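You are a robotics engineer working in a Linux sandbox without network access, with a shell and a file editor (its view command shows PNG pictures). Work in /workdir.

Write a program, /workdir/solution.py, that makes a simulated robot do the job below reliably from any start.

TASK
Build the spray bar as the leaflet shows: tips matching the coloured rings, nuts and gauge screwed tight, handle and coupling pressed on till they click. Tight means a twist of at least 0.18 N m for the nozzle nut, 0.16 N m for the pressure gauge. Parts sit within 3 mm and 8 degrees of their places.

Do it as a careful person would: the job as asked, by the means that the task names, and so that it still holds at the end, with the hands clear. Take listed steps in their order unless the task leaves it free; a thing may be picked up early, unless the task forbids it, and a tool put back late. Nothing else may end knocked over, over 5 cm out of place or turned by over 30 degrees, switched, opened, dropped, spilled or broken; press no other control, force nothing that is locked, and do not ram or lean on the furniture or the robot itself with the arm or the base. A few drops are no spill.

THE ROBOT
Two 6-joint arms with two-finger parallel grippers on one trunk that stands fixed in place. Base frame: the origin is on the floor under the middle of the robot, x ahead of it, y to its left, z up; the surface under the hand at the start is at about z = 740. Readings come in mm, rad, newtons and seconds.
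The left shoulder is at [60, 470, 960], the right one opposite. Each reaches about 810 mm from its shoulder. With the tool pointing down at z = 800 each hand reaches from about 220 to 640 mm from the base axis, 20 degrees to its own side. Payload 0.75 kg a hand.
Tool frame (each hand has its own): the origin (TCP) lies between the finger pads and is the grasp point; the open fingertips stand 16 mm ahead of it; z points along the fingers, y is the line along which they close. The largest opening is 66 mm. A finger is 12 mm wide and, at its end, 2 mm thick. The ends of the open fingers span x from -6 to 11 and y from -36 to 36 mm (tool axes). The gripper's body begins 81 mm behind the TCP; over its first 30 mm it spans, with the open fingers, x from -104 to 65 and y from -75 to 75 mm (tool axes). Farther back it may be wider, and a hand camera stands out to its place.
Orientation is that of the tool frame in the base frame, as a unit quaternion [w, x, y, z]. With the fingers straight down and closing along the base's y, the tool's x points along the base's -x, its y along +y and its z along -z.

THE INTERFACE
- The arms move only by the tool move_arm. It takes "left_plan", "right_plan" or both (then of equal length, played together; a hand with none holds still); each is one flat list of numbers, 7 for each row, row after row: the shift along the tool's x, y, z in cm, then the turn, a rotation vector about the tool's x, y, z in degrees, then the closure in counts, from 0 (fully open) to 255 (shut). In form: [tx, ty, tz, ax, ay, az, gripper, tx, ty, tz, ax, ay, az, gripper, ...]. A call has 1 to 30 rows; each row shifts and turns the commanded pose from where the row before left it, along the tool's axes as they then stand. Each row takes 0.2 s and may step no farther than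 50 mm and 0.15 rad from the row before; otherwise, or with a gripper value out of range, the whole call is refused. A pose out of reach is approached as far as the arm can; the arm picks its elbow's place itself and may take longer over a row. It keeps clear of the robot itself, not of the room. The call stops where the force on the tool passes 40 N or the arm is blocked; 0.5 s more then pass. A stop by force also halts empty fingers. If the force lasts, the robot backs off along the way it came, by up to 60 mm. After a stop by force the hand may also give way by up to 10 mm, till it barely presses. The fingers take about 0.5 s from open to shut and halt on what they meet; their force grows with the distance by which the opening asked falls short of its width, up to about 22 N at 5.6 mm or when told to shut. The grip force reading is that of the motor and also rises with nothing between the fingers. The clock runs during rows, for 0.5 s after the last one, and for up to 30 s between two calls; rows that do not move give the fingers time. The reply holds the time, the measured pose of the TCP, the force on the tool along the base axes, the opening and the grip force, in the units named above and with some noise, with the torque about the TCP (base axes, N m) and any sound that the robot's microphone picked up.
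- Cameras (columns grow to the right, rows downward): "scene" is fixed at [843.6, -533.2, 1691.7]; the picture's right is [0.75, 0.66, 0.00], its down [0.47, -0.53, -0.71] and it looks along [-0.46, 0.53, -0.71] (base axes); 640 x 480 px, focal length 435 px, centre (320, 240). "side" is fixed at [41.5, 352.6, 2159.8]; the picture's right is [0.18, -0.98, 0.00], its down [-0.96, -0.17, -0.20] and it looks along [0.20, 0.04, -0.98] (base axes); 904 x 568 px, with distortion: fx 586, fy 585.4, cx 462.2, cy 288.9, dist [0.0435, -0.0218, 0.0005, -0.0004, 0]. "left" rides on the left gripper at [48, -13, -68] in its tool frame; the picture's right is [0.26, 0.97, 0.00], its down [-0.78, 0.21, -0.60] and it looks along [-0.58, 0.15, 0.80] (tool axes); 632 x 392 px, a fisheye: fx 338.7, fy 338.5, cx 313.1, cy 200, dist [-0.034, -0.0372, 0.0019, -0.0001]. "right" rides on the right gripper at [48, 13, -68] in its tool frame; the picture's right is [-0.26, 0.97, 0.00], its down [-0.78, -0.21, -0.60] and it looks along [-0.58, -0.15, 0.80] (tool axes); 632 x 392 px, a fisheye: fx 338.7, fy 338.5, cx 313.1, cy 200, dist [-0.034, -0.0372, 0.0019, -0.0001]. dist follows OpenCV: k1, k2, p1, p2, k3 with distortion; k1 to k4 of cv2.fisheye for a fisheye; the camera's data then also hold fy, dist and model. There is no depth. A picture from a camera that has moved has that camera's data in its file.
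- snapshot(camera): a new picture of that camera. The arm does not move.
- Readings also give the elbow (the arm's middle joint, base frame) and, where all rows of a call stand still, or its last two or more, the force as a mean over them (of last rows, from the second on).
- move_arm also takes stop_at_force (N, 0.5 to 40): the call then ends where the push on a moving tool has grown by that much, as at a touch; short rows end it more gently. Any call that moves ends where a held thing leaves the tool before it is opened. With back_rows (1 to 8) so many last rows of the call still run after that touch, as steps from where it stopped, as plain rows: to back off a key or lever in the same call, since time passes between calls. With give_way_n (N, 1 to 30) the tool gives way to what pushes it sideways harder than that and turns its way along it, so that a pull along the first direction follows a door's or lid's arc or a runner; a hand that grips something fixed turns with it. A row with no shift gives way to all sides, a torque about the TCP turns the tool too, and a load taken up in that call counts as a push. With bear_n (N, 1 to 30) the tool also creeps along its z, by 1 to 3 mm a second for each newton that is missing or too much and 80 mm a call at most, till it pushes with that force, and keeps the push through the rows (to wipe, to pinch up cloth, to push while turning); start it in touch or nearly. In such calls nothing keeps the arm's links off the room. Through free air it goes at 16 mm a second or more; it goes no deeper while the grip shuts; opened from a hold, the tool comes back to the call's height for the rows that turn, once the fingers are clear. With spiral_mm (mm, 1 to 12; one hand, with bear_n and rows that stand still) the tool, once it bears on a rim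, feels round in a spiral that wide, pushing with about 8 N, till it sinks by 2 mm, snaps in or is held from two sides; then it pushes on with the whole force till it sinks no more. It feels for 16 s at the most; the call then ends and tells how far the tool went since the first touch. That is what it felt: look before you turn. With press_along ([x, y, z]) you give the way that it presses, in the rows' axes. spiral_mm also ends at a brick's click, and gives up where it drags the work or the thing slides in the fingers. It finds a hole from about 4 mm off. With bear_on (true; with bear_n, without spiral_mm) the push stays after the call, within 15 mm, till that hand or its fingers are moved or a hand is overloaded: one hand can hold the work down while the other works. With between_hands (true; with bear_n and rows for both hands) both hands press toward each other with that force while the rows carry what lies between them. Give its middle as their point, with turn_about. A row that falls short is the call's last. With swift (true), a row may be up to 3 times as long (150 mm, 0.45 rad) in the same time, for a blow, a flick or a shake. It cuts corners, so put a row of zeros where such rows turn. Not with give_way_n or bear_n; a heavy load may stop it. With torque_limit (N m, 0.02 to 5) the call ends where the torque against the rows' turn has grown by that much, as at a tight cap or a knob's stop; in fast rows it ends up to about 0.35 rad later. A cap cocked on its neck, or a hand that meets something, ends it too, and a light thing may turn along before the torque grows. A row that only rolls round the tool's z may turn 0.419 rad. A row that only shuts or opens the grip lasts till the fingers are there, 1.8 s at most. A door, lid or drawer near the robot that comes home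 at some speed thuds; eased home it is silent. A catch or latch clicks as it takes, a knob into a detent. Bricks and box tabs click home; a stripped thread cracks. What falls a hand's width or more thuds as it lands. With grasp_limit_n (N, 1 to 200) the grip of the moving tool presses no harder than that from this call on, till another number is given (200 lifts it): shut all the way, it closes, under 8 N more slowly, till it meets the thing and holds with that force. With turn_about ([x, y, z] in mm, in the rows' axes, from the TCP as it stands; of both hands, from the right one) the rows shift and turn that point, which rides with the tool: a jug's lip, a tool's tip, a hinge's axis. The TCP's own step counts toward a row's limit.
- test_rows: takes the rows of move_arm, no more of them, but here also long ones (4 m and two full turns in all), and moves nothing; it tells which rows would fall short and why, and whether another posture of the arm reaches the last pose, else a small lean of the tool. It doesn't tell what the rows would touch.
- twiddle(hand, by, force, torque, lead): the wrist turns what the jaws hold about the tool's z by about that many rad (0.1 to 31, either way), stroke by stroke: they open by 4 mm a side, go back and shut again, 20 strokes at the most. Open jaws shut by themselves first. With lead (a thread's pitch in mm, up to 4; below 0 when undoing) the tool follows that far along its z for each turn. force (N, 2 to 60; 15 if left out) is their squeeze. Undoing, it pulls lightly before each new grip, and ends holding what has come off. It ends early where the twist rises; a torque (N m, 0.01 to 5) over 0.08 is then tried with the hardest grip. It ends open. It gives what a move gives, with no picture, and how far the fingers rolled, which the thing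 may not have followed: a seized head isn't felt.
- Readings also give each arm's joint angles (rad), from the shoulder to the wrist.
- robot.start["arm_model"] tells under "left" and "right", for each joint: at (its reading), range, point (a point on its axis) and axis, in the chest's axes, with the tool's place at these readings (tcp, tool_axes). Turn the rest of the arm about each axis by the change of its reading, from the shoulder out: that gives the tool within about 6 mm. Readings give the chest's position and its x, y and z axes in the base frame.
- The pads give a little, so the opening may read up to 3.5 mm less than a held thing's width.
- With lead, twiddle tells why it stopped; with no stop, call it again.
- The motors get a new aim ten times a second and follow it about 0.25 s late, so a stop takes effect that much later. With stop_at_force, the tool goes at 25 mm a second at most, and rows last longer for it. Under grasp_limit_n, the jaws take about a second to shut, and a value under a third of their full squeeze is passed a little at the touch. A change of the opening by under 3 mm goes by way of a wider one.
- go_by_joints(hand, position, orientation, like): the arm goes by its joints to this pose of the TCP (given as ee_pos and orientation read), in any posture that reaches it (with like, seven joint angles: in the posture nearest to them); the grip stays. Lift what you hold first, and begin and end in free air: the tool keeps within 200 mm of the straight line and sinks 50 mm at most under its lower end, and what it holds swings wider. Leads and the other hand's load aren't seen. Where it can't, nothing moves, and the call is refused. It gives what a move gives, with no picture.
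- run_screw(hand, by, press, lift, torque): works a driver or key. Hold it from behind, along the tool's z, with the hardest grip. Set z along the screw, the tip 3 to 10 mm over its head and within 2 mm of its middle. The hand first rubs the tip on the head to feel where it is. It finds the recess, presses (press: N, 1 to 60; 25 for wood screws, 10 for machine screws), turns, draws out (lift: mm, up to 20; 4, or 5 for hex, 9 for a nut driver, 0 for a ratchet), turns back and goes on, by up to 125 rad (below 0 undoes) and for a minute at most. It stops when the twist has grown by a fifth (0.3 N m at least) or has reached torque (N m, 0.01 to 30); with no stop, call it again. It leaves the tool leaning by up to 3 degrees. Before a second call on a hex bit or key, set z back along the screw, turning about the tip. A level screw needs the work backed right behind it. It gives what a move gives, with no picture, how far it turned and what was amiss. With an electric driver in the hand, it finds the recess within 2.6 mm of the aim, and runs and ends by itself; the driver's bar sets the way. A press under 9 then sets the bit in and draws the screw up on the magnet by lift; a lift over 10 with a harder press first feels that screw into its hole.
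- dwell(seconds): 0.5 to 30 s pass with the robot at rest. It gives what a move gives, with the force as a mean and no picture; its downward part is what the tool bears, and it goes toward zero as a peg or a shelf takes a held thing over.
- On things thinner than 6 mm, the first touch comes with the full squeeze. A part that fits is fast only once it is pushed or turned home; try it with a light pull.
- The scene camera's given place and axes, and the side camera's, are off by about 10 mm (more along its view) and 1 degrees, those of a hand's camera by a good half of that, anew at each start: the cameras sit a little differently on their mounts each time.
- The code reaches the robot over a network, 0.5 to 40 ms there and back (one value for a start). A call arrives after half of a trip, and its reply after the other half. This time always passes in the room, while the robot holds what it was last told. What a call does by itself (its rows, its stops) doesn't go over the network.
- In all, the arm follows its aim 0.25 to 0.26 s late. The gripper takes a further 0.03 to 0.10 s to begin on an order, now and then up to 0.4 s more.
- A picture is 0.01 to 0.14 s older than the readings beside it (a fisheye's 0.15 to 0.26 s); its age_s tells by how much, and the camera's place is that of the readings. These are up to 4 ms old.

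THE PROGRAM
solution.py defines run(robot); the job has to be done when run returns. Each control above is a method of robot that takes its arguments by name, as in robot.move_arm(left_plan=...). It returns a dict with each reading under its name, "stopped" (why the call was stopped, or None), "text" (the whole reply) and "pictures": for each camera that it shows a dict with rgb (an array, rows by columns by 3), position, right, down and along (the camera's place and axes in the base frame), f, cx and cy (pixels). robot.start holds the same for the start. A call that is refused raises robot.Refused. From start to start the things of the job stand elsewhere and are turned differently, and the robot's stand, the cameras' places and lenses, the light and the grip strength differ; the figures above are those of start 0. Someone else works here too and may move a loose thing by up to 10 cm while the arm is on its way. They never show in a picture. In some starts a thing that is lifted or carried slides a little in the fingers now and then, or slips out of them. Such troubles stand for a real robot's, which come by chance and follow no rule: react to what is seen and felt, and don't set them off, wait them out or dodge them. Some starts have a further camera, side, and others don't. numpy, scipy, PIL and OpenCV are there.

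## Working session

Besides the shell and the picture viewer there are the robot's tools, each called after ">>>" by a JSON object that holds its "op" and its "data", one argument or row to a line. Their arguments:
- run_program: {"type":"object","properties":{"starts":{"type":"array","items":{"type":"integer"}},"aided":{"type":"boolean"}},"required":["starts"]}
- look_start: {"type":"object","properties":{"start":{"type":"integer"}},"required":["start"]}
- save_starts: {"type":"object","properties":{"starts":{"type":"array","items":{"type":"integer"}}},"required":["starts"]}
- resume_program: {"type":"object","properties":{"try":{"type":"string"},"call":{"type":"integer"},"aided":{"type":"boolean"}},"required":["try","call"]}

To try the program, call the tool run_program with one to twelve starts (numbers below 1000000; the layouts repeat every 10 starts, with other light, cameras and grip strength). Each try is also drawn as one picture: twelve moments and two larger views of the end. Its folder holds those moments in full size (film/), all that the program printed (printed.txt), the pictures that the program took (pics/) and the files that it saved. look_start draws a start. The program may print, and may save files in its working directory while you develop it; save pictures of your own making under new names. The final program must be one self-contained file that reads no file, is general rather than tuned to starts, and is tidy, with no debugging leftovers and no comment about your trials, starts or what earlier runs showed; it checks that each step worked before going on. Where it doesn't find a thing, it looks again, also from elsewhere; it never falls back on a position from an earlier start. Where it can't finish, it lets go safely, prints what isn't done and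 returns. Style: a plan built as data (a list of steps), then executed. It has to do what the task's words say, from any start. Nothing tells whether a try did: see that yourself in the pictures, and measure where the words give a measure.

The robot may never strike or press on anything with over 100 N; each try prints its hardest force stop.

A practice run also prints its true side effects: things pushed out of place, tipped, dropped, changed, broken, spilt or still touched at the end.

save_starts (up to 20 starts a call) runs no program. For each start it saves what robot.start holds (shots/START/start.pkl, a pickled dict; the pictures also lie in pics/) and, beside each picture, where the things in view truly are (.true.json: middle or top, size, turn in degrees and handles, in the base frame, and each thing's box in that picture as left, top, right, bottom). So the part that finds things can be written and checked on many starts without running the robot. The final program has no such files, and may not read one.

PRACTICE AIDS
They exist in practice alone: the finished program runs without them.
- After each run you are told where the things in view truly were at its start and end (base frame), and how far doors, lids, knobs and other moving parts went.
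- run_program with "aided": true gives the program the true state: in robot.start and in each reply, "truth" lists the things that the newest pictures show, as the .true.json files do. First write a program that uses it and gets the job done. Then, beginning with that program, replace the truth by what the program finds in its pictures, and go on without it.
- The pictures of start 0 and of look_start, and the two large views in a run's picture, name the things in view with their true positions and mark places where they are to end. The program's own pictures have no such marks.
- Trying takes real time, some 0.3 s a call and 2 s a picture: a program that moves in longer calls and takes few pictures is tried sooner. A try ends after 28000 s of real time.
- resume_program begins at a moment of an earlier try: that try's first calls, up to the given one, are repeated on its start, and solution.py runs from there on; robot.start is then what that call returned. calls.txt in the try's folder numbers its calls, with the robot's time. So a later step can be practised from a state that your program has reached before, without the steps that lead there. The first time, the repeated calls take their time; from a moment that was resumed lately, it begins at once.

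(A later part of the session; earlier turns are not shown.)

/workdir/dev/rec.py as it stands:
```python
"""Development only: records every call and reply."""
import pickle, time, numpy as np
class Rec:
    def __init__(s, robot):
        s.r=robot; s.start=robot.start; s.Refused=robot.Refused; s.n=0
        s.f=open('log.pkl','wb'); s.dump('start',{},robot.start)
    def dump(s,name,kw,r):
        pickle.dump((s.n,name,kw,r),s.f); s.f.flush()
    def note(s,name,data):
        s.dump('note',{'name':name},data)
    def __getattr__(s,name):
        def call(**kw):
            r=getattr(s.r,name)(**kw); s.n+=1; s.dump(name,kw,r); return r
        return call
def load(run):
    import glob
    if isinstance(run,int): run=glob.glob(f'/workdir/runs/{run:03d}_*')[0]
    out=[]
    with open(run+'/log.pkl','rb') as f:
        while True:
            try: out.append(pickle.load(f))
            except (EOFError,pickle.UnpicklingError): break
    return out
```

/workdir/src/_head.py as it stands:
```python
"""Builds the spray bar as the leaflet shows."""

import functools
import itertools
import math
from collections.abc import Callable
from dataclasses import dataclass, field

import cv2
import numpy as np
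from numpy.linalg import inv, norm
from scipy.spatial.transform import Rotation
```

```bash
cd /workdir; cat runs/019_start31/trace.txt; cat dev/harness.py dev/lib.py
```

```text
[6 9s] mount 0.90 (53.0 11.1 -81.1)
[6 9s]   board True 0.61/597 moved (-521.9 83.8 3.2)
[6 9s]   board True 0.69/845 moved (0.5 5.9 4.5)
[6 9s]   board True 0.70/692 moved (-1.9 -3.0 0.5)
[13 22s] mount 0.86 (50.2 -9.4 -70.6)
[13 22s]   board True 0.47/578 moved (-506.9 78.9 9.0)
[13 22s]   board True 0.54/761 moved (-12.5 11.4 -10.6)
[13 22s]   board False 0.22/615 moved (6.0 0.5 1.3)
[15 27s] mount 0.86 (50.2 -9.3 -70.6)
[15 27s]   board True 0.53/570 moved (-517.0 78.2 -0.5)
[15 27s]   board True 0.55/758 moved (-5.8 10.7 -3.6)
[15 27s]   board True 0.51/599 moved (1.2 -1.4 0.3)
[15 27s]   board True 0.62/385 moved (1.5 -0.4 0.3)
[15 27s] easel 0.59 (180.2 -2.2 1.0)
[15 27s]   barfit ['0.55/217']
[15 27s]   barfit ['0.63/362']
[15 27s]   barfit ['0.71/529']
[15 27s]   barfit ['0.43/227']
[15 27s]   barfit ['0.45/270']
[15 27s]   barfit ['0.53/484']
[15 27s]   barfit ['0.57/73']
[15 27s] STEP lay out the parts
[16 44s]  go left (-74.5 322.8 157.7) lean 1 miss (-0.9 -0.2 0.9) q [-0.5   0.98  1.35 -0.09  1.22 -0.82]
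[17 44s]   board True 0.61/64 moved (-0.1 0.1 0.5)
[17 44s]   barfit ['0.60/122']
[17 44s]   look left bar (0.5 -1.3 -0.6) -0.22 cpu 1.9 red tip 0.57 (97.0 91.0 7.3) strainer 0.45 (-120.5 544.1 20.4) nut 0.49 (177.4 341.3 3.0) strainer 0.50 (76.2 297.7 29.0) strainer 0.47 (-121.9 446.4 29.2) nut 0.44 (-87.9 387.0 12.0)
[18 49s]  go left (-188.1 519.2 242.9) lean 6 miss (0.7 -2.0 -2.9) q [-0.15  1.62  1.88 -0.    1.31 -0.15]
[19 52s]  go right (-53.6 -403.0 184.8) lean 8 miss (0.5 -1.6 3.6) q [ 0.05  1.18  1.55 -0.26  1.12 -1.82]
[20 52s]   board True 0.73/321 moved (6.2 -3.6 1.8)
[20 52s]   barfit ['0.60/174']
[20 52s]   look right bar (0.3 0.8 -0.4) -0.14 cpu 1.0 blue tip 0.58 (-202.5 -104.8 7.5) coupling 0.59 (-185.7 -166.5 18.8) red tip 0.55 (-128.1 -11.7 7.6) gauge 0.48 (68.8 -395.1 32.4) yellow tip 0.31 (-166.9 -265.3 7.5)
[21 55s]  go right (-26.9 -447.6 148.5) lean 11 miss (-0.6 -1.1 -1.5) q [-0.04  1.1   1.58 -0.28  0.93 -2.2 ]
[22 55s]   board True 0.76/191 moved (0.1 0.6 0.7)
[22 55s]   barfit ['0.00/0']
[22 55s]   look right bar (0.3 0.8 -0.0) -0.14 cpu 0.9 gauge 0.66 (69.2 -393.7 31.3) yellow tip 0.50 (-166.9 -265.2 7.6) handle 0.27 (113.7 -301.1 9.8) t11
[23 60s]  go right (-190.6 -339.7 240.7) lean 5 miss (-0.3 1.6 -1.4) q [0.15 1.62 1.88 0.   1.31 0.15]
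[24 63s]  go left (9.4 452.6 131.6) lean 6 miss (2.0 -1.4 4.0) q [-0.14  0.87  1.25 -0.2   1.17  1.02]
[25 63s]   board True 0.52/176 moved (-0.2 -0.2 1.1)
[25 63s]   barfit ['0.46/260']
[25 63s]   look left bar (-2.6 0.9 -0.9) -0.34 cpu 1.9 red tip 0.55 (97.0 91.0 7.3) strainer 0.40 (-178.2 355.0 29.0) nut 0.49 (156.7 260.8 3.5) nut 0.60 (178.0 338.8 3.1) strainer 0.49 (75.9 296.7 29.4) nut 0.43 (4.5 461.3 12.1) t10 nut 0.60 (-88.1 386.4 12.0)
[26 67s]  go left (-39.7 512.3 210.8) lean 9 miss (-0.7 1.5 -1.7) q [-0.13  1.07  1.33  0.06  1.39  1.4 ]
[27 67s]   board True 0.55/338 moved (0.5 -0.9 -0.4)
[27 67s]   barfit ['0.42/101']
[27 67s]   look left bar (-0.3 -1.6 -0.0) 0.05 cpu 1.9 strainer 0.53 (-121.1 543.6 20.7) nut 0.50 (-162.3 179.5 11.1) strainer 0.48 (76.8 295.6 28.4) nut 0.39 (4.5 461.3 12.1) t10 nut 0.55 (-88.1 386.4 12.0)
[28 72s]  go left (16.5 549.6 180.5) lean 11 miss (1.0 -0.9 2.6) q [-0.03  0.97  1.26  0.06  1.19  2.17]
[29 72s]   board True 0.62/163 moved (-0.1 -0.3 0.2)
[29 72s]   barfit ['0.72/24']
[29 72s]   look left bar (-0.3 -1.6 -0.0) 0.05 cpu 2.0 strainer 0.43 (-178.2 355.0 29.0) nut 0.61 (176.8 337.6 2.7) nut 0.39 (4.5 461.3 12.1) t10 strainer 0.51 (-122.2 446.0 28.5) nut 0.57 (-88.1 386.4 12.0)
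[30 76s]  go left (38.9 527.5 130.7) lean 4 miss (0.6 -0.4 0.6) q [-0.04  0.78  1.11 -0.03  1.25  1.93]
[31 76s]   board True 0.61/181 moved (-0.1 0.2 0.0)
[31 76s]   barfit ['0.00/0']
[31 76s]   look left bar (-0.3 -1.6 -0.0) 0.05 cpu 1.4 strainer 0.44 (-178.2 355.0 29.0) strainer 0.48 (75.9 294.3 28.4) nut 0.48 (2.7 462.3 13.2) nut 0.62 (-89.4 385.1 11.3)
[32 80s]  go left (-53.9 515.2 156.3) lean 5 miss (-1.1 1.0 -2.0) q [-0.09  1.07  1.51 -0.    1.19  1.35]
[33 80s]   board True 0.59/321 moved (0.7 -0.5 -0.3)
[33 80s]   barfit ['0.57/48']
[33 80s]   look left bar (3.7 -2.9 -0.1) 0.73 cpu 1.6 strainer 0.57 (-120.7 543.0 21.1) nut 0.56 (-163.8 176.8 10.3) strainer 0.48 (76.6 295.3 28.5) nut 0.53 (3.1 461.9 11.7) nut 0.60 (-88.3 385.1 10.7)
[34 84s]  go left (2.3 378.5 139.6) lean 17 miss (0.7 0.7 2.9) q [-0.27  0.96  1.41 -0.27  0.89  0.53]
[35 84s]   board True 0.55/232 moved (-0.7 0.9 0.1)
[35 84s]   barfit ['0.00/0']
[35 84s]   look left bar (3.7 -2.9 -0.0) 0.73 cpu 1.9 strainer 0.41 (-82.7 91.5 28.7) nut 0.52 (157.2 261.3 2.9) nut 0.57 (177.4 340.2 4.0) strainer 0.49 (76.1 297.3 28.9)
[36 88s]  go left (58.4 460.5 149.6) lean 1 miss (0.2 1.7 -1.3) q [-0.14  0.67  0.85 -0.08  1.43  0.83]
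[37 88s]   board True 0.58/171 moved (-0.3 -0.5 0.5)
[37 88s]   barfit ['0.00/0']
[37 88s]   look left bar (3.7 -2.9 -0.0) 0.73 cpu 1.0 red tip 0.52 (97.0 91.0 7.3) nut 0.52 (156.2 260.5 2.2) nut 0.62 (176.3 340.0 3.3) strainer 0.50 (75.8 297.7 29.1) nut 0.51 (3.1 461.9 11.7) nut 0.64 (-88.7 386.1 10.8)
[38 92s]  go left (93.7 536.5 132.2) lean 19 miss (-1.5 -2.9 -3.3) q [ 0.1   0.66  0.94 -0.42  1.2   1.17]
[39 92s]   board True 0.64/107 moved (-0.4 0.5 -0.5)
[39 92s]   barfit ['0.00/0']
[39 92s]   look left bar (3.7 -2.9 -0.0) 0.73 cpu 0.7 nut 0.53 (155.8 256.2 1.8) nut 0.61 (175.7 337.4 2.8) nut 0.58 (2.4 461.5 12.1)
[40 95s]  go left (49.2 479.2 134.8) lean 0 miss (1.0 -0.1 0.2) q [-0.11  0.71  0.97 -0.1   1.34 -0.05]
[41 95s]   board True 0.57/32 moved (0.3 0.1 -0.2)
[41 95s]   barfit ['0.00/0']
[41 95s]   look left bar (3.7 -2.9 -0.0) 0.73 cpu 0.5 strainer 0.57 (75.8 298.5 29.3)
[41 95s] make_room ('red tip', '(97.0 91.0 7.3)')
[41 95s] slide_bar
[42 100s]  go left (0.7 230.1 138.0) lean 0 miss (3.1 0.7 5.0) q [-0.57  0.5   0.56 -0.08  1.54  0.91]
[43 102s]   glide to (0.7 233.1 44.0) miss (-0.6 -0.4 -1.2) Fz 4.6 w 53.0  
[44 103s]   glide to (0.7 233.1 32.0) miss (-0.5 1.0 -1.2) Fz 4.1 w 53.0  
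[45 105s]   closed 40.0 26.9 (-0.3 234.1 30.6)
[46 107s]   glide to (-44.2 230.1 32.0) miss (8.1 5.5 -1.5) Fz -8.1 w 39.8  
[49 112s]   glide to (-36.6 235.4 120.7) miss (-0.1 0.9 -2.5) Fz -6.4 w 52.8  
[50 112s]   board True 0.65/341 moved (0.6 0.2 0.0)
[50 112s]   barfit ['0.44/370']
[50 112s]   look left bar (-14.8 0.0 -0.6) 4.96 cpu 0.7 strainer 0.40 (-82.7 91.5 28.7) nut 0.63 (-164.1 178.9 10.6) nut 0.57 (156.0 263.9 3.7) nut 0.68 (177.8 342.6 2.5) strainer 0.61 (75.3 298.1 29.7)
[50 112s] STEP put a strainer in nozzle 1
[50 112s]  route strainer (-82.7 91.5 28.7) right cost 0.4 goals 1 cpu 0.8
[51 119s]  go left (-189.5 518.4 243.4) lean 6 miss (-0.6 -1.0 0.2) q [-0.15  1.63  1.89 -0.01  1.31 -0.15]
[52 122s]  go right (-82.3 92.2 97.8) lean 10 miss (0.4 0.5 2.1) q [ 0.95  0.41  0.57 -0.14  1.24  0.19]
[53 122s]   board True 0.83/188 moved (-0.9 -2.5 -4.5)
[53 122s]   barfit ['0.68/204']
[53 122s]   look right bar (-14.8 2.0 0.3) 5.01 cpu 0.7 yellow tip 0.53 (-96.9 50.0 8.0) strainer 0.62 (-82.5 91.6 30.2) nut 0.73 (-163.1 180.2 12.1) nut 0.67 (157.0 264.9 3.4) nut 0.74 (179.0 344.5 2.6) strainer 0.10 (115.4 337.5 4.8) t70
[54 124s]   glide to (-82.0 92.0 38.7) miss (1.5 -1.7 0.3) Fz 4.1 w 33.0  
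[55 125s]   glide to (-82.0 92.0 26.7) miss (-0.5 -0.1 -1.5) Fz 3.2 w 33.0  
[56 126s]   closed 18.2 26.9 (-82.6 92.2 24.4)
[57 128s]   glide to (-82.6 92.2 64.4) miss (0.9 1.1 -1.5) Fz -6.7 w 18.2  
[58 131s]  go right (-2.3 -139.4 135.7) lean 10 miss (-0.9 -2.6 -0.8) q [ 0.54  0.85  1.23 -0.14  0.99  0.29]
[59 131s]   board True 0.74/93 moved (0.4 0.5 0.4)
[59 131s]   load (2.6 -0.0 10.9) change (0.3 -0.0 -0.1) (0.8 0.2 -0.7) wide 0.53/50
[59 131s]   barfit ['0.68/334']
[59 131s]   look right bar (-15.2 2.6 0.4) 5.06 cpu 0.1
[60 132s]   glide to (-2.5 -136.9 104.3) miss (-2.4 1.2 -0.1) Fz 3.4 w 18.2  
[61 134s]   glide to (-1.2 -137.4 113.3) miss (1.5 0.2 -0.5) Fz -6.5 w 18.2  
[62 135s]   glide to (-1.2 -137.4 104.3) miss (-0.2 -0.0 2.0) Fz 3.1 w 18.2  
[63 136s]   glide to (-1.8 -137.2 113.3) miss (0.1 0.1 -0.9) Fz -6.1 w 18.2  
[64 138s]   glide to (-1.8 -137.2 104.3) miss (-0.9 0.5 1.1) Fz 4.6 w 18.2  
[65 139s]   glide to (-2.5 -136.9 95.8) miss (0.5 0.2 0.7) Fz 3.3 w 18.2  
[66 140s]   glide to (-2.5 -136.9 79.8) miss (-0.2 0.5 0.7) Fz 8.5 w 18.2  
[69 145s]   glide to (-3.0 -136.5 125.9) miss (-0.4 1.2 -1.3) Fz -7.8 w 33.0  
[70 145s]   board True 0.78/94 moved (-0.1 -0.0 -0.1)
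[70 145s]   barfit ['0.65/366']
[70 145s]   look right bar (-15.2 2.7 0.4) 5.04 cpu 0.1
[70 145s]  mounted strainer (-0.5 -139.6 82.4) 0.77/57 (-3.8 -136.5 84.7) tilt 0.5
[70 145s] STEP put a strainer in nozzle 2
[70 145s]  route strainer (-120.7 543.0 21.1) left cost 4.0 goals 7 cpu 1.5
[71 149s]  go right (-190.1 -341.2 242.9) lean 5 miss (-1.3 1.9 -3.4) q [0.15 1.63 1.9  0.   1.3  0.15]
[72 151s]  go left (-117.7 543.2 97.5) lean 0 miss (0.4 -1.0 0.5) q [ 0.01  1.16  1.87 -0.1   0.9  -0.12]
[73 151s]   board False 0.92/9 moved (0.2 -0.3 0.1)
[73 151s]   barfit ['0.00/0']
[73 151s]   look left bar (-15.2 2.7 0.0) 5.04 cpu 0.8 strainer 0.57 (-120.8 543.3 22.3) strainer 0.52 (-121.8 447.0 29.5) nut 0.67 (-86.8 385.3 11.0)
[74 153s]   glide to (-120.8 543.3 30.8) miss (-0.6 1.1 1.2) Fz 4.0 w 33.0  
[75 155s]   glide to (-120.8 543.3 18.8) miss (-0.1 -0.5 0.3) Fz 4.3 w 33.0  
[76 156s]   closed 17.7 26.7 (-121.2 542.2 18.1)
[77 158s]   glide to (-121.2 542.2 58.1) miss (-0.5 0.8 -2.2) Fz -7.1 w 17.7  
[78 161s]  go left (-212.6 102.7 86.2) lean 0 miss (-0.4 0.2 1.2) q [-1.03  0.68  1.09 -0.08  1.2  -0.05]
[79 161s]   board True 0.71/254 moved (-0.4 0.2 -0.5)
[79 161s]   load (1.7 -0.2 12.3) change (-1.1 -0.2 -0.5) (0.5 -0.7 0.0) wide 0.46/48
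[79 161s]   barfit ['0.70/47']
[79 161s]   look left bar (-16.2 1.9 -0.0) 4.60 cpu 0.4 red tip 0.63 (-128.0 -12.5 7.2) nut 0.67 (-162.8 180.0 12.2)
[80 163s]  go left (-178.0 83.7 85.6) lean 1 miss (1.1 3.0 -3.2) q [-0.99  0.54  0.84 -0.08  1.33 -0.02]
[81 163s]   board True 0.75/185 moved (-0.1 0.1 0.4)
[81 163s]   load (1.8 -0.1 12.0) change (0.1 0.1 -0.2) (0.3 0.0 0.0) wide 0.45/48
[81 163s]   barfit ['0.62/67']
[81 163s]   look left bar (-16.4 1.7 0.2) 4.79 cpu 0.4 red tip 0.62 (-128.0 -12.5 7.2)
[82 165s]   glide to (-179.5 86.4 33.5) miss (-1.6 -1.8 2.5) Fz 3.2 w 17.7  
[83 167s]   glide to (-179.5 86.4 23.5) miss (-1.1 -2.3 2.8) Fz 9.1 w 17.7  
[86 171s]   glide to (-180.4 83.4 67.1) miss (0.5 0.4 -2.1) Fz -7.0 w 32.8  
[86 171s]  route strainer (-180.1 82.9 28.4) right cost 0.0 goals 1 cpu 0.8
[87 175s]  go left (-189.4 518.4 243.7) lean 6 miss (0.2 -0.1 -2.0) q [-0.14  1.63  1.89 -0.01  1.31 -0.14]
[88 178s]  go right (-178.3 85.3 97.5) lean 0 miss (4.4 -4.4 2.6) q [ 1.06  0.56  0.81 -0.09  1.3   0.11]
[89 178s]   board True 0.81/229 moved (-0.5 -0.3 0.5)
[89 178s]   barfit ['0.66/181']
[89 178s]   look right bar (-14.6 2.0 0.1) 5.14 cpu 0.6 red tip 0.78 (-127.9 -12.1 7.5) yellow tip 0.65 (-97.3 50.0 8.2) strainer 0.60 (-180.0 82.4 29.9) nut 0.10 (126.6 245.4 11.1) t22
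[90 180s]   glide to (-180.0 82.4 38.4) miss (-2.3 2.3 -1.7) Fz 3.2 w 33.0  
[91 181s]   glide to (-180.0 82.4 26.4) miss (1.4 -0.2 0.6) Fz 3.8 w 33.0  
[92 182s]   closed 17.9 26.7 (-178.3 82.5 26.2)
[93 184s]   glide to (-178.3 82.5 66.2) miss (0.3 -1.1 -1.5) Fz -6.8 w 18.2  
[94 186s]  go right (-7.4 -66.2 137.5) lean 0 miss (1.1 -3.3 -1.7) q [ 0.64  0.58  0.74 -0.08  1.39  0.1 ]
[95 186s]   board True 0.82/195 moved (0.3 -0.1 0.1)
[95 186s]   load (4.3 0.0 12.7) change (0.6 0.0 -0.4) (-1.3 1.2 0.1) wide 0.56/48
[95 186s]   barfit ['0.65/494']
[95 186s]   look right bar (-15.0 2.4 -0.3) 5.04 cpu 0.1
[96 188s]   glide to (-7.8 -66.8 105.8) miss (-3.4 3.6 1.4) Fz 4.8 w 18.2  
[97 189s]   glide to (-6.0 -68.6 114.8) miss (0.4 -0.8 -1.9) Fz -6.7 w 18.2  
[98 190s]   glide to (-6.0 -68.6 105.8) miss (-0.4 0.6 2.2) Fz 4.5 w 18.2  
[99 192s]   glide to (-6.7 -68.1 114.8) miss (0.4 -0.8 0.2) Fz -6.0 w 18.2  
[100 193s]   glide to (-6.7 -68.1 105.8) miss (-0.7 -0.4 -0.3) Fz 4.4 w 18.2  
[101 194s]   glide to (-7.8 -66.8 97.3) miss (-0.1 0.2 0.6) Fz 4.4 w 18.2  
[102 196s]   glide to (-7.8 -66.8 81.3) miss (0.4 0.3 0.1) Fz 4.3 w 17.9  
[105 200s]   glide to (-6.8 -66.7 125.6) miss (0.4 1.4 -0.0) Fz -2.8 w 33.0  
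[106 200s]   board True 0.82/194 moved (0.0 0.1 -0.7)
[106 200s]   barfit ['0.62/447']
[106 200s]   look right bar (-15.0 2.4 -0.3) 5.04 cpu 0.1
[106 200s] TROUBLE the strainer does not sit in its place
[106 200s]  route strainer (-9.3 -67.3 85.5) right cost 0.0 goals 1 cpu 0.7
[107 203s]  go right (-7.0 -65.9 153.1) lean 1 miss (0.9 -0.6 0.3) q [ 0.65  0.61  0.73 -0.09  1.41  0.1 ]
[108 203s]   board True 0.47/211 moved (-0.3 0.1 -0.1)
[108 203s]   barfit ['0.63/466']
[108 203s]   look right bar (-14.0 3.8 1.7) 4.74 cpu 0.3 yellow tip 0.67 (-97.3 50.0 8.2) handle 0.53 (115.8 -298.7 10.1) strainer 0.70 (-8.5 -66.3 86.6)
[109 204s]   glide to (-8.4 -66.3 95.1) miss (-1.4 -1.0 -0.9) Fz 5.3 w 33.0  
[110 206s]   glide to (-8.4 -66.3 83.1) miss (-0.9 0.3 0.1) Fz 4.3 w 33.0  
[111 207s]   closed 17.7 26.2 (-9.2 -66.3 82.5)
[112 208s]   glide to (-9.2 -66.3 122.5) miss (0.2 -0.1 -3.0) Fz -6.0 w 17.7  
[113 210s]  go right (-6.8 -66.1 137.1) lean 0 miss (1.1 -0.1 3.5) q [ 0.65  0.58  0.73 -0.09  1.4   0.1 ]
[114 210s]   board True 0.81/206 moved (0.3 -0.3 0.4)
[114 210s]   load (3.7 0.0 14.9) change (1.3 0.0 2.3) (-0.7 1.9 0.1) wide 0.54/49
[114 210s]   barfit ['0.64/508']
[114 210s]   look right bar (-15.0 2.3 -0.2) 5.04 cpu 0.1
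[115 212s]   glide to (-8.3 -67.2 108.1) miss (-0.3 -0.5 -2.7) Fz -1.9 w 17.7  
[116 213s]   glide to (-8.1 -66.9 117.1) miss (-0.1 0.8 -0.6) Fz -5.7 w 17.7  
[117 214s]   glide to (-8.1 -66.9 108.1) miss (0.9 0.2 2.9) Fz 4.0 w 17.7  
[118 216s]   glide to (-8.7 -67.2 117.1) miss (0.1 -0.1 -2.4) Fz -6.1 w 17.7  
[119 217s]   glide to (-8.7 -67.2 108.1) miss (-0.7 -0.8 0.1) Fz 3.0 w 17.7  
[120 218s]   glide to (-8.3 -67.2 99.6) miss (-1.0 1.0 1.3) Fz 3.5 w 17.7  
[121 220s]   glide to (-8.3 -67.2 83.6) miss (-0.1 0.4 2.9) Fz 4.8 w 17.7  
[124 224s]   glide to (-8.4 -66.7 132.1) miss (0.5 0.9 0.8) Fz -7.1 w 32.8  
[125 224s]   board True 0.84/197 moved (-0.1 -0.1 -0.3)
[125 224s]   barfit ['0.64/473']
[125 224s]   look right bar (-14.9 2.4 -0.2) 5.02 cpu 0.1
[125 224s]  mounted strainer (-0.2 -70.0 82.4) 0.80/56 (-9.2 -67.4 84.7) tilt 1.3
[125 224s] END
[126 227s]  go right (-190.3 -341.9 243.0) lean 5 miss (1.6 1.6 0.5) q [ 0.15  1.63  1.88 -0.    1.31  0.15]
"""Development only: runs the sources with logging and checkpoints."""
import lib, pickle, time, sys, traceback
from lib import *
from rec import Rec
G=lib.__dict__; R=None; LOG=None
def log(*a):
    print('[%d %.0fs]'%(R.n,R.t),*a,file=LOG,flush=True)
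class R2(Rec):
    t=0
    def dump(s,name,kw,r):
        if isinstance(r,dict) and 'time' in r: s.t=r['time']
        Rec.dump(s,name,kw,r)
def f3(v): return '(%s)'%' '.join('%.1f'%x for x in v)
def wrap_(owner,name,after=None,before=None):
    old=getattr(owner,name) if not isinstance(owner,dict) else owner[name]
    def new(*a,**k):
        c=before(*a,**k) if before else None; t=time.process_time(); r=old(*a,**k)
        if after: after(r,c,time.process_time()-t,*a,**k)
        return r
    static=not isinstance(owner,dict) and isinstance(owner.__dict__.get(name),staticmethod)
    if isinstance(owner,dict): owner[name]=new
    else: setattr(owner,name,staticmethod(new) if static else new)
FITS=[]
def a_place(r,c,dt,m,view,*a): 
    g=gap(m.tool(view.angles),c); log('  board %s %.2f/%d moved %s'%(r,view.board.score,view.board.count,f3(g[:3])))
def a_look(r,c,dt,job,arm,stock=True):
    view,bar=r; b=job.bench
    R.note('view',(view.frame,None))
    for shape,f in [(b.built,bar)]+arm.cargo+[p.body for p in b.loose if stock and p.fresh]: R.note('fit',(view.frame,shape,f))
    log('  look',arm.side,'bar',f3(bar[:3,3]),'%.2f'%np.degrees(np.arctan2(bar[1,0],bar[0,0])),'cpu %.1f'%dt,*(['%s %.2f %s%s'%(p.kind.name,p.belief,f3(p.place),' t%.0f'%np.degrees(np.arccos(min(1,p.frame[2,2]))) if p.frame[2,2]<.995 else '') for p in b.loose if p.fresh] if stock else []))
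def a_locate(r,c,dt,view,shape,*a,**k): FITS.append(r)
def a_study(r,c,dt,arm,view):
    g=gap(arm.load.frame,c); log('  load',f3(arm.load.frame[:3,3]),'change',f3(g[:3]),f3(np.degrees(g[3:])),'wide %.2f/%d'%(FITS[-1].score,FITS[-1].count))
def a_bar(r,c,dt,b,view,held): log('  barfit',['%.2f/%d'%(f.score,f.count) for f in FITS[c:]])
def a_glide(r,c,dt,arm,goal,**k):
    h=arm.side; log('  glide to',f3(apply(goal,PAD)),'miss',f3(arm.miss(goal)),'Fz',arm.reply[h+'_force'][2],'w',arm.opening,r or '',arm.heard)
def a_go(r,c,dt,job,arm,goal,*a): log(' go',arm.side,f3(goal[:3,3]),'lean %.0f'%np.degrees(angle_between(goal[:3,2],-Z)),'miss',f3(arm.miss(goal)),'q',arm.angles)
def a_route(r,c,dt,route,*a,**k): log(' route',route.kind.name,f3(route.part.place),route.arm.side,'cost %.1f'%route.cost,'goals',len(route.goals),'cpu %.1f'%dt)
def a_follow(r,c,dt,arm,path,*a,**k):
    if sys._getframe(2).f_code.co_name=='tighten':
        goal=arm.model.tool(path[-1]); h=arm.side
        log('  stroke q5 %.2f'%arm.angles[5],'twist %.2f'%arm.twist,'miss',f3(arm.miss(goal)),'lag5 %.0f'%((arm.angles-arm.aim)[5]*1000),'F',arm.reply[h+'_force'],'T',arm.reply[h+'_torque'],'w',arm.opening,r or '',arm.heard)
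def a_close(r,c,dt,arm,*a): log('  closed',arm.opening,arm.reply[arm.side+'_gripper_force'],f3(apply(arm.tool,PAD)))
def a_mount(r,c,dt,job,seat,frame): log(' mounted',seat.kind.name,f3(frame[:3,3]),'%.2f/%d'%(FITS[-1].score,FITS[-1].count),f3(FITS[-1].frame[:3,3]),'tilt %.1f'%np.degrees(angle_between(FITS[-1].frame[:3,2],Z)))
wrap_(Calibration,'place',a_place,lambda m,view,*a:m.tool(view.angles))
wrap_(Hands,'look',a_look); wrap_(G,'locate',a_locate); wrap_(Hands,'_study_load',a_study,lambda arm,view:arm.load.frame)
wrap_(Bench,'follow_bar',a_bar,lambda *a:len(FITS)); wrap_(Arm,'glide',a_glide); wrap_(Hands,'_go',a_go); wrap_(Route,'__init__',a_route)
wrap_(Arm,'follow',a_follow); wrap_(Arm,'close',a_close); wrap_(Job,'_mount',a_mount)
wrap_(G,'find_mount',lambda r,c,dt,*a:log('mount %.2f'%r[1],f3(r[0][:3,3])))
wrap_(G,'find_easel',lambda r,c,dt,*a:log('easel %.2f'%r.score,f3(r.frame[:3,3])))
for n in('set_aside','make_room','slide_bar'): wrap_(Job,n,None,lambda job,*a,n=n:log(n,*[(x.kind.name,f3(x.place)) for x in a if isinstance(x,Part)]))
_tr=Trouble.__init__
def _trouble(s,*a): _tr(s,*a); log('TROUBLE',*a)
Trouble.__init__=_trouble
SHARED={**{k.name:k for k in KINDS},'BAR':BAR}
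class P(pickle.Pickler):
    def persistent_id(s,o):
        if o is R: return 'robot'
        if isinstance(o,(Kind,Shape)): return next((n for n,v in SHARED.items() if v is o),None)
class U(pickle.Unpickler):
    def persistent_load(s,n): return R if n=='robot' else SHARED[n]
def begin(robot):
    global R,LOG
    R=R2(robot); LOG=open('trace.txt','w'); return R
def keep(job,plan,name):
    for a in job.arms:
        if a.last_view is not None: a.last_view.image=a.last_view.soft=a.last_view.rgb=None
    with open(name,'wb') as f: P(f).dump((R.n,job,plan))
def restore(path):
    R.n,job,plan=U(open(path,'rb')).load(); return job,plan
def main(robot,resume=None,until=None,only=None):
    begin(robot); t0=time.time()
    try:
        if resume: job,plan=restore(resume)
        else: job=Job(R); plan=make_plan(job,job.survey())
        if only: plan=[s for s in plan if any(o in s.words for o in only)]
        while plan and not (until and until in plan[0].words):
            log('STEP',plan[0].words); keep(job,plan,'ck%d.pkl'%R.n)
            if not carry_out(job,plan[0]): break
            plan.pop(0)
        log('END'); keep(job,plan,'ck%d.pkl'%R.n)
        job.free_hands()
        for arm in job.arms: job.park(arm)
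        print('left:',len(plan),'real %.0f s'%(time.time()-t0))
    except Exception: log(traceback.format_exc()); print(traceback.format_exc()[-900:])
"""Development only: loads the source files into one namespace."""
import glob as _g
for _f in ['/workdir/src/_head.py']+sorted(_g.glob('/workdir/src/[a-z]_*.py')):
    exec(compile(open(_f).read(),_f,'exec'),globals())
np.set_printoptions(precision=2,suppress=True,linewidth=200)
```

```bash
cd /workdir; cat src/_head.py src/a_geometry.py src/b_chain.py src/c_shapes.py src/d_things.py
```

```text
"""Builds the spray bar as the leaflet shows."""

import functools
import itertools
import math
from collections.abc import Callable
from dataclasses import dataclass, field

import cv2
import numpy as np
from numpy.linalg import inv, norm
from scipy.spatial.transform import Rotation
# ---------------------------------------------------------------- geometry

X, Y, Z = np.eye(3)
DOWN = np.diag([-1.0, 1.0, -1.0])


def unit(v):
    v = np.asarray(v, float)
    return v / (np.linalg.norm(v, axis=-1, keepdims=True) + 1e-12)


def rot(v):
    return Rotation.from_rotvec(np.asarray(v, float)).as_matrix()


def spin(axis, angle):
    """Rotation matrices about one axis, for an angle or an array of angles."""
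    k = np.cross(np.eye(3), axis)
    angle = np.asarray(angle, float)[..., None, None]
    return np.eye(3) + np.sin(angle) * k + (1 - np.cos(angle)) * (k @ k)


def swing(a, b):
    """The shortest rotation that takes the direction a to the direction b."""
    axis = np.cross(a, b)
    if np.linalg.norm(axis) < 1e-9:
        axis = np.cross(a, X if abs(a[0]) < 0.9 else Y)
    return rot(unit(axis) * angle_between(a, b))


def nearest_rotation(matrix):
    u, _, v = np.linalg.svd(matrix)
    return u @ v


def angle_between(a, b):
    return np.arccos(np.clip(np.sum(unit(a) * unit(b), -1), -1, 1))


def wrap(angle, period=2 * np.pi):
    return (angle + period / 2) % period - period / 2


def pose(turn=np.eye(3), place=(0, 0, 0)):
    turn, place = np.asarray(turn, float), np.asarray(place, float)
    frame = np.zeros(np.broadcast_shapes(turn.shape[:-2], place.shape[:-1]) + (4, 4))
    frame[..., :3, :3], frame[..., :3, 3], frame[..., 3, 3] = turn, place, 1
    return frame


def shift(offset):
    return pose(place=offset)


def apply(frame, points):
    return np.asarray(points, float) @ np.swapaxes(frame[..., :3, :3], -1, -2) + (
        frame[..., None, :3, 3] if frame.ndim > 2 else frame[:3, 3])


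def nudged(frame, step):
    """The frame shifted by step[:3] and turned about its own origin by step[3:]."""
    return pose(rot(step[..., 3:]) @ frame[..., :3, :3], frame[..., :3, 3] + step[..., :3])


def gap(a, b):
    """The step that nudges frame b onto frame a."""
    turn = Rotation.from_matrix(a[..., :3, :3] @ np.swapaxes(b[..., :3, :3], -1, -2))
    return np.concatenate([a[..., :3, 3] - b[..., :3, 3], turn.as_rotvec()], -1)


def line(a, b, count):
    """So many frames on the straight way from a to b, without a itself."""
    return nudged(a, np.linspace(0, 1, count + 1)[1:, None] * gap(b, a))


def turned_about(point, turn):
    return pose(turn, point - turn @ point)


def flat_distance(a, b):
    return np.linalg.norm(np.asarray(a)[..., :2] - np.asarray(b)[..., :2], axis=-1)


def slope(function, x, step=1e-5):
    """A function's value and its derivatives, the latter along the last axis."""
    value = function(x)
    return value, np.stack([function(x + d) - value for d in np.eye(len(x)) * step], -1) / step
# ---------------------------------------------------------------- one arm's joints

class Chain:
    """Kinematics in the angles heading, lift, bend, forearm roll, wrist pitch and tool roll."""

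    JOINTS = [0, 1, 3, 4, 5, 6]
    TOOL = spin(Y, -np.pi / 2) @ DOWN

    def __init__(self, start, side):
        model = start["arm_model"][side]
        chest = pose(np.transpose(start["chest axes"]), start["chest position"])
        points = apply(chest, model["point"])[self.JOINTS]
        tool = chest @ pose(nearest_rotation(np.transpose(model["tool_axes"])), model["tcp"])
        self.shoulder = points[1]
        self.upper, self.fore, self.hand = np.linalg.norm(
            [points[2] - points[1], points[4] - points[2], tool[:3, 3] - points[4]], axis=1)
        angles = self.inverse(tool)
        ways = slope(lambda a: gap(self.forward(a), tool), angles)[1][3:].T
        self.sign = np.sign(np.sum(ways * np.array(model["axis"])[self.JOINTS], 1))
        self.zero = angles - self.sign * np.array(model["at"])[self.JOINTS]
        ends = self.zero[:, None] + self.sign[:, None] * np.array(model["range"])[self.JOINTS]
        self.low, self.high = ends.min(1) + 0.06, ends.max(1) - 0.06
        self.low[[1, 2, 4]] = self.low[1] - 0.03, 0.3, 0.25

    def forward(self, angles):
        heading, lift, bend, roll, pitch, twist = np.moveaxis(angles, -1, 0)
        upper = spin(Z, heading) @ spin(Y, -lift)
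        fore = upper @ spin(Y, bend)
        hand = fore @ spin(X, roll) @ spin(Y, pitch) @ spin(X, twist)
        place = self.upper * upper[..., 0] + self.fore * fore[..., 0] + self.hand * hand[..., 0]
        return pose(hand @ self.TOOL, self.shoulder + place)

    def inverse(self, tool):
        wrist = tool[..., :3, 3] - self.hand * tool[..., :3, 2] - self.shoulder
        span = np.linalg.norm(wrist, axis=-1)
        heading = np.arctan2(wrist[..., 1], wrist[..., 0])
        rise = np.arcsin(wrist[..., 2] / span)
        span = np.minimum(span, 0.995 * (self.upper + self.fore))
        up, down = (np.arccos(np.clip((a * a + span * span - b * b) / (2 * a * span), -1, 1))
                    for a, b in ((self.upper, self.fore), (self.fore, self.upper)))
        hand = spin(Y, rise - down) @ spin(Z, -heading) @ tool[..., :3, :3] @ self.TOOL.T
        return np.stack([heading, rise + up, up + down,
                         np.arctan2(hand[..., 1, 0], -hand[..., 2, 0]),
                         np.arccos(np.clip(hand[..., 0, 0], -1, 1)),
                         np.arctan2(hand[..., 0, 1], hand[..., 0, 2])], -1)

    def loads(self, angles):
        """How hard the arm's weight bears on shoulder, elbow and wrist; about 1 when stretched out."""
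        lift, bend, pitch = angles[..., 1], angles[..., 2], angles[..., 4]
        wrist = np.cos(lift - bend - pitch)
        elbow = np.cos(lift - bend) + 0.3 * wrist
        return np.stack([0.65 * np.cos(lift) + 0.4 * elbow, elbow, wrist], -1)

    def allows(self, angles):
        return np.all((angles > self.low) & (angles < self.high), -1)

    def read(self, reply, side):
        """The angles that agree best with the coarse joint readings and the tool's read pose."""
        angles = self.zero + self.sign * np.array(reply[side + "_joint angles"])[self.JOINTS]
        turn = Rotation.from_quat(np.roll(reply[side + "_orientation"], -1)).as_matrix()
        tool = pose(turn, reply[side + "_ee_pos"])
        noise = np.repeat([0.08, 0.0006], 3)
        miss, rate = slope(lambda a: gap(self.forward(a), tool) / noise, angles)
        return angles - np.linalg.solve(rate.T @ rate + np.eye(6) / 0.0007 ** 2, rate.T @ miss)
# ---------------------------------------------------------------- shapes

def _rows(width):
    return field(default_factory=lambda: np.zeros((0, width)))


@dataclass(eq=False)
class Shape:
    """Upright round bodies and boxes, with the edges that show on them."""

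    edges: np.ndarray = _rows(6)    # point, direction
    drums: np.ndarray = _rows(6)    # x, y, lower radius, lower z, upper radius, upper z
    boxes: list = field(default_factory=list)   # (frame, half sizes)

    def __add__(self, other):
        return Shape(np.vstack([self.edges, other.edges]), np.vstack([self.drums, other.drums]),
                     self.boxes + other.boxes)

    def at(self, x, y, z=0.0):
        return self.turned(shift((x, y, z)))

    def turned(self, frame):
        """The shape after a shift and a turn about the vertical."""
        drums = self.drums + frame[2, 3] * np.array([0, 0, 0, 1, 0, 1])
        drums[:, :2] = self.drums[:, :2] @ frame[:2, :2].T + frame[:2, 3]
        return Shape(np.hstack([apply(frame, self.edges[:, :3]), self.edges[:, 3:] @ frame[:3, :3].T]), drums,
                     [(frame @ box, half) for box, half in self.boxes])

    def outline(self, eye):
        """The fixed edges and the sides of the round bodies that show from the eye."""
        x, y, r0, z0, r1, z1 = self.drums[self.drums[:, 5] - self.drums[:, 3] > 4].T
        away = np.hypot(eye[0] - x, eye[1] - y)
        radius = r0 + (r1 - r0) * (eye[2] - z0) / (z1 - z0)
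        angle = np.arctan2(eye[1] - y, eye[0] - x) + np.outer(
            [1, -1], np.arccos(np.clip(radius / (away + 1e-9), -1, 1)))
        foot, head = (np.stack([x + r * np.cos(angle), y + r * np.sin(angle), z + 0 * angle], -1)
                      for r, z in ((r0, z0), (r1, z1)))
        points = foot + np.linspace(0.15, 0.85, 5)[:, None, None, None] * (head - foot)
        sides = np.concatenate([points, np.broadcast_to(unit(head - foot), points.shape)], -1)
        edges = np.vstack([self.edges, sides.reshape(-1, 6)])
        return edges[~self.covers(eye, edges[:, :3])]

    def skin(self, spacing):
        """Points all over the surface."""
        def spread(low, high):
            return np.linspace(low, high, 2 + int(np.max(np.abs(np.subtract(high, low))) / spacing))

        points = [np.zeros((0, 3))]
        for x, y, r0, z0, r1, z1 in self.drums:
            for radius, z in np.vstack([spread(*ends) for ends in itertools.pairwise(
                    [(0, z0), (r0, z0), (r1, z1), (0, z1)])]):
                angle = spread(0, 2 * np.pi * radius)[1:] / (radius + 1e-9)
                points.append(np.column_stack([x + radius * np.cos(angle), y + radius * np.sin(angle), z + 0 * angle]))
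        for frame, half in self.boxes:
            for axis in range(3):
                sides = [(-size, size) if other == axis else spread(-size, size) for other, size in enumerate(half)]
                points.append(apply(frame, np.stack(np.meshgrid(*sides), -1).reshape(-1, 3)))
        return np.unique(np.vstack(points).round(2), axis=0)

    def points(self):
        return self.skin(3.0)

    def covers(self, eye, points, skin=0.25):
        """Which points lie behind the shape as seen from the eye."""
        way = (points - eye)[:, None] + 1e-9
        x, y, r0, z0, r1, z1 = self.drums.T
        radius = np.minimum(r0, r1) if skin > 0 else (r0 + r1) / 2
        dx, dy = eye[0] - x, eye[1] - y
        square = way[..., 0] ** 2 + way[..., 1] ** 2
        middle = -(dx * way[..., 0] + dy * way[..., 1]) / square
        half = np.sqrt(np.maximum(middle ** 2 - (dx ** 2 + dy ** 2 - (radius - skin) ** 2) / square, 0))
        ends = np.stack([z0 + skin - eye[2], z1 - skin - eye[2]])[:, None] / way[..., 2]
        hidden = (np.maximum(middle - half, ends.min(0)).clip(0)
                  < np.minimum(middle + half, ends.max(0)).clip(None, 1)).any(1)
        for frame, size in self.boxes:
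            start = (eye - frame[:3, 3]) @ frame[:3, :3]
            ends = np.stack([skin - size - start, size - skin - start])[:, None] / (way[:, 0] @ frame[:3, :3])
            hidden |= ends.min(0).max(1).clip(0) < ends.max(0).min(1).clip(None, 1)
        return hidden


def rim(radius, z):
    angle = np.linspace(0, 2 * np.pi, int(8 + 1.3 * radius), endpoint=False)
    cos, sin, nil = np.cos(angle), np.sin(angle), 0 * angle
    return Shape(np.column_stack([radius * cos, radius * sin, nil + z, -sin, cos, nil]))


def drum(radius, bottom, top, upper_radius=None):
    return Shape(drums=np.array([[0, 0, radius, bottom, upper_radius or radius, top]], float))


def tube(radius, bottom, top, bore):
    return drum(radius, bottom, top) + rim(radius, top) + rim(bore, top)


def ridge(a, b, spacing=3.0):
    a, b = np.array(a, float), np.array(b, float)
    count = max(2, int(norm(b - a) / spacing))
    points = a + (np.arange(count)[:, None] + 0.5) / count * (b - a)
    return Shape(np.hstack([points, np.tile(unit(b - a), (count, 1))]))


def block(middle, size, turn=np.eye(3), edged=True):
    frame, half = pose(turn, middle), np.array(size) / 2
    shape = Shape(boxes=[(frame, half)])
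    for a, b in itertools.combinations(np.array(list(itertools.product((-1, 1), repeat=3))), 2):
        if edged and np.sum(a != b) == 1:
            shape += ridge(apply(frame, a * half), apply(frame, b * half))
    return shape
# ---------------------------------------------------------------- the fingers, the bar and its parts

FINGER_EDGES = (ridge((8.7, 0, 16), (-1.1, 0, 16), 2) + ridge((-1.5, 0.1, 15), (-21, 5.45, -39.4), 4)
                + ridge((8.9, 2.44, 15), (16.2, 18.56, -21.7), 3))
FINGER_MIDDLE = np.array([3.0, 4.0, -4.0])
FINGER_HULLS = [
    np.array([(8.7, 0, 16), (-1.1, 0, 16), (8.7, 2, 16), (-1.1, 2, 16), (-23, 6, -45), (-23, 16, -45),
              (17.5, 21.5, -28), (20, 6, -45)]),
    np.array([(x, y, z) for y in (12, 27) for x, z in ((20, -36), (25.3, -40), (27.3, -46.5), (25.3, -53))]
             + [(x, y, z) for y in (7, 26) for x, z in ((-25, -45), (-25, -90), (22, -90))]),
]

PAD = np.array([3.0, 0.0, 16.0])    # midway between the fingertips
HAND = sum([block((x0 / 2 + x1 / 2, 0, z0 / 2 + z1 / 2), (x1 - x0, 2 * y, z1 - z0), edged=False)
            for x0, x1, y, z0, z1 in [(-20, 20, 76, -111, -73), (-33, 28, 40, -111, -77), (46, 64, 21, -96, -77),
                                      (-65, 28, 15, -135, -111), (20, 46, 14, -94, -85)]],
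           block((-86, 0, -118), (43, 44, 24), spin(Y, 0.43), edged=False) + drum(32, -250, -135))

MAT_HEIGHT, TABLE = 748, -8
MAT = np.array([(-239.0, -424.8), (119.4, -424.8), (119.4, 474.2), (-239.0, 474.2)])
HOLDERS = ([(-115, 87 + 52 * i, 11, 12, 6.5) for i in range(5)]
           + [(-115, -35 - 52 * i, 10.3, 8, 5.8) for i in range(5)] + [(65, -325, 11, 14, 6.1)])
BOARD = sum([tube(radius, 0, top, bore).at(x, y) for x, y, radius, top, bore in HOLDERS]
            + [ridge((*a, 0), (*b, 0), 9) for a, b in zip(MAT, np.roll(MAT, 1, 0))], Shape())
LABEL = block((-228.5, 385, -1), (18, 166, 2), edged=False)
SHIRTS = block((150, 650, 10), (330, 300, 40), edged=False) + block((430, 650, 50), (240, 340, 120), edged=False)

SHEET = pose(spin(Y, np.radians(30)), (0, 0, TABLE))
EASEL = (block(apply(SHEET, (1, 0, 148.5)), (2, 420, 297), SHEET[:3, :3], edged=False)
         + block((222, 0, 120), (2, 420, 297), SHEET[:3, :3].T, edged=False)
         + sum([ridge(*apply(SHEET, ends), 8) for ends in
                ([(0, -210, 150), (0, -210, 0)], [(0, -210, 0), (0, 210, 0)], [(0, 210, 0), (0, 210, 150)])], Shape()))

NOZZLES = [-140, -70, 0, 70, 140]
BAR_TOP, RING_TOP, NOZZLE_TOP = 50, 52, 78
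PORT, VALVE, INLET = -215, 213, 275
FEET = (-176, 236)
BAR = sum([(rim(17.5, RING_TOP) + rim(11, RING_TOP) + tube(11, RING_TOP, NOZZLE_TOP, 6.8)).at(0, y) for y in NOZZLES]
          + [tube(11, BAR_TOP, 66, 7).at(0, PORT),
             (drum(12, BAR_TOP, 62) + rim(12, BAR_TOP) + block((0, 0, 69), (6, 10, 10))).at(0, VALVE),
             (drum(8, 58, 74) + drum(8, 74, 81, 6.3) + rim(6.3, 81)).at(0, INLET),
             block((0, INLET, 54), (20, 20, 8), edged=False)]
          + [block((0, y, 7), (100, 28, 14), edged=False) for y in FEET],
          block((0, 28.5, 32), (39, 547, 36), edged=False))


def floor(points):
    """The height of the mat or the table under the points."""
    points = np.asarray(points)[..., :2]
    return np.where(np.all((points > MAT[0]) & (points < MAT[2]), -1), 0.0, TABLE)


def wing(side):
    corners = [(8.8, 0.3), (16, 0.5), (25.8, 8.3), (25.8, 21.6), (17.9, 21.6), (8.8, 15.5)]
    return sum([ridge((x, side * a[0], a[1]), (x, side * b[0], b[1]))
                for x in (-3.1, 3.1) for a, b in zip(corners, corners[1:])]
               + [ridge((-3.1, side * y, z), (3.1, side * y, z)) for y, z in corners[2:5]],
               block((0, side * 21.8, 15), (6.2, 8, 13.3), edged=False)
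               + block((0, side * 13.3, 8.5), (6.2, 9, 14.5), edged=False))


@dataclass(eq=False)
class Kind:
    """A kind of loose part. Its frame lies on its axis where it is gripped, so far above its foot."""

    name: str
    shape: Shape
    foot: float
    tone: object        # "white", "dark" or a hue in degrees
    size: float         # the radius of the patch that has this tone
    rests: tuple        # the tilts in degrees at which it can lie, besides standing
    grips: tuple        # each: width, turn about the axis, height in its frame, fingertips beyond that
    round: bool = True

    def __post_init__(self):
        self.base = norm(self.shape.edges[self.shape.edges[:, 2] < 0.1, :2], axis=1).max()
        self.shape = self.shape.at(0, 0, -self.foot)

    def resting(self, tilt, heading=0.0, place=(0, 0, 0)):
        """Its frames when it rests at a place with this tilt."""
        turn = spin(Y, np.radians(tilt))
        height = -np.min(self.shape.edges[:, :3] @ turn[2])
        return pose(spin(Z, heading) @ turn, place + Z * height)


STRAINER = Kind("strainer", drum(5.5, 0, 24) + rim(5.5, 0) + rim(9.6, 24) + tube(9.5, 24, 32.7, 6.2),
                28.4, "white", 9, (82, 180), ((19, 0, 0, 3.5),))
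TIPS = [Kind(colour + " tip", drum(4.6, 0, 6) + rim(4.6, 0) + rim(9.5, 6) + tube(9.5, 6, 8.7, 6.4)
             + drum(6.4, 8.7, 20) + drum(6.4, 20, 22.4, 5) + rim(5, 22.4), 7.4, hue, 9, (105, 180),
             ((12.8, 0, 8.5, 3.5),))
        for colour, hue in (("red", 3), ("yellow", 50), ("blue", 215))]
NUT = Kind("nut", rim(15.5, 0) + rim(12, 0) + tube(15.5, 0, 24, 6.8), 12, "dark", 15, (90, 180),
           ((31, 0, 0, 7), (31, 0, 6, 6)))
GAUGE = Kind("gauge", drum(5.1, 0, 24.8) + rim(5.1, 0) + drum(24.8, 24.8, 44.5) + rim(24.8, 24.8) + rim(23.7, 46.1),
             34, "white", 23, (52, 90, 180), ((50, 0, 0, 9),))
COUPLING = Kind("coupling", drum(14.9, 0, 25) + rim(14.9, 0) + rim(9.5, 0) + rim(14.9, 25) + drum(13.9, 25, 35.6)
                + rim(13.9, 35.6) + rim(6.6, 40.7) + tube(6.6, 40.7, 58, 3.5), 19, 132, 15, (90,), ((30, 0, 0, 6),))
HANDLE = Kind("handle", block((0, 0, 7.75), (15.8, 17.6, 15.5)) + wing(1) + wing(-1),
              9, 23, 11, (90, 180), ((51.6, 0, 3, 3.5), (15.8, np.pi / 2, 0, 5)), round=False)
KINDS = [STRAINER, *TIPS, NUT, GAUGE, COUPLING, HANDLE]
```

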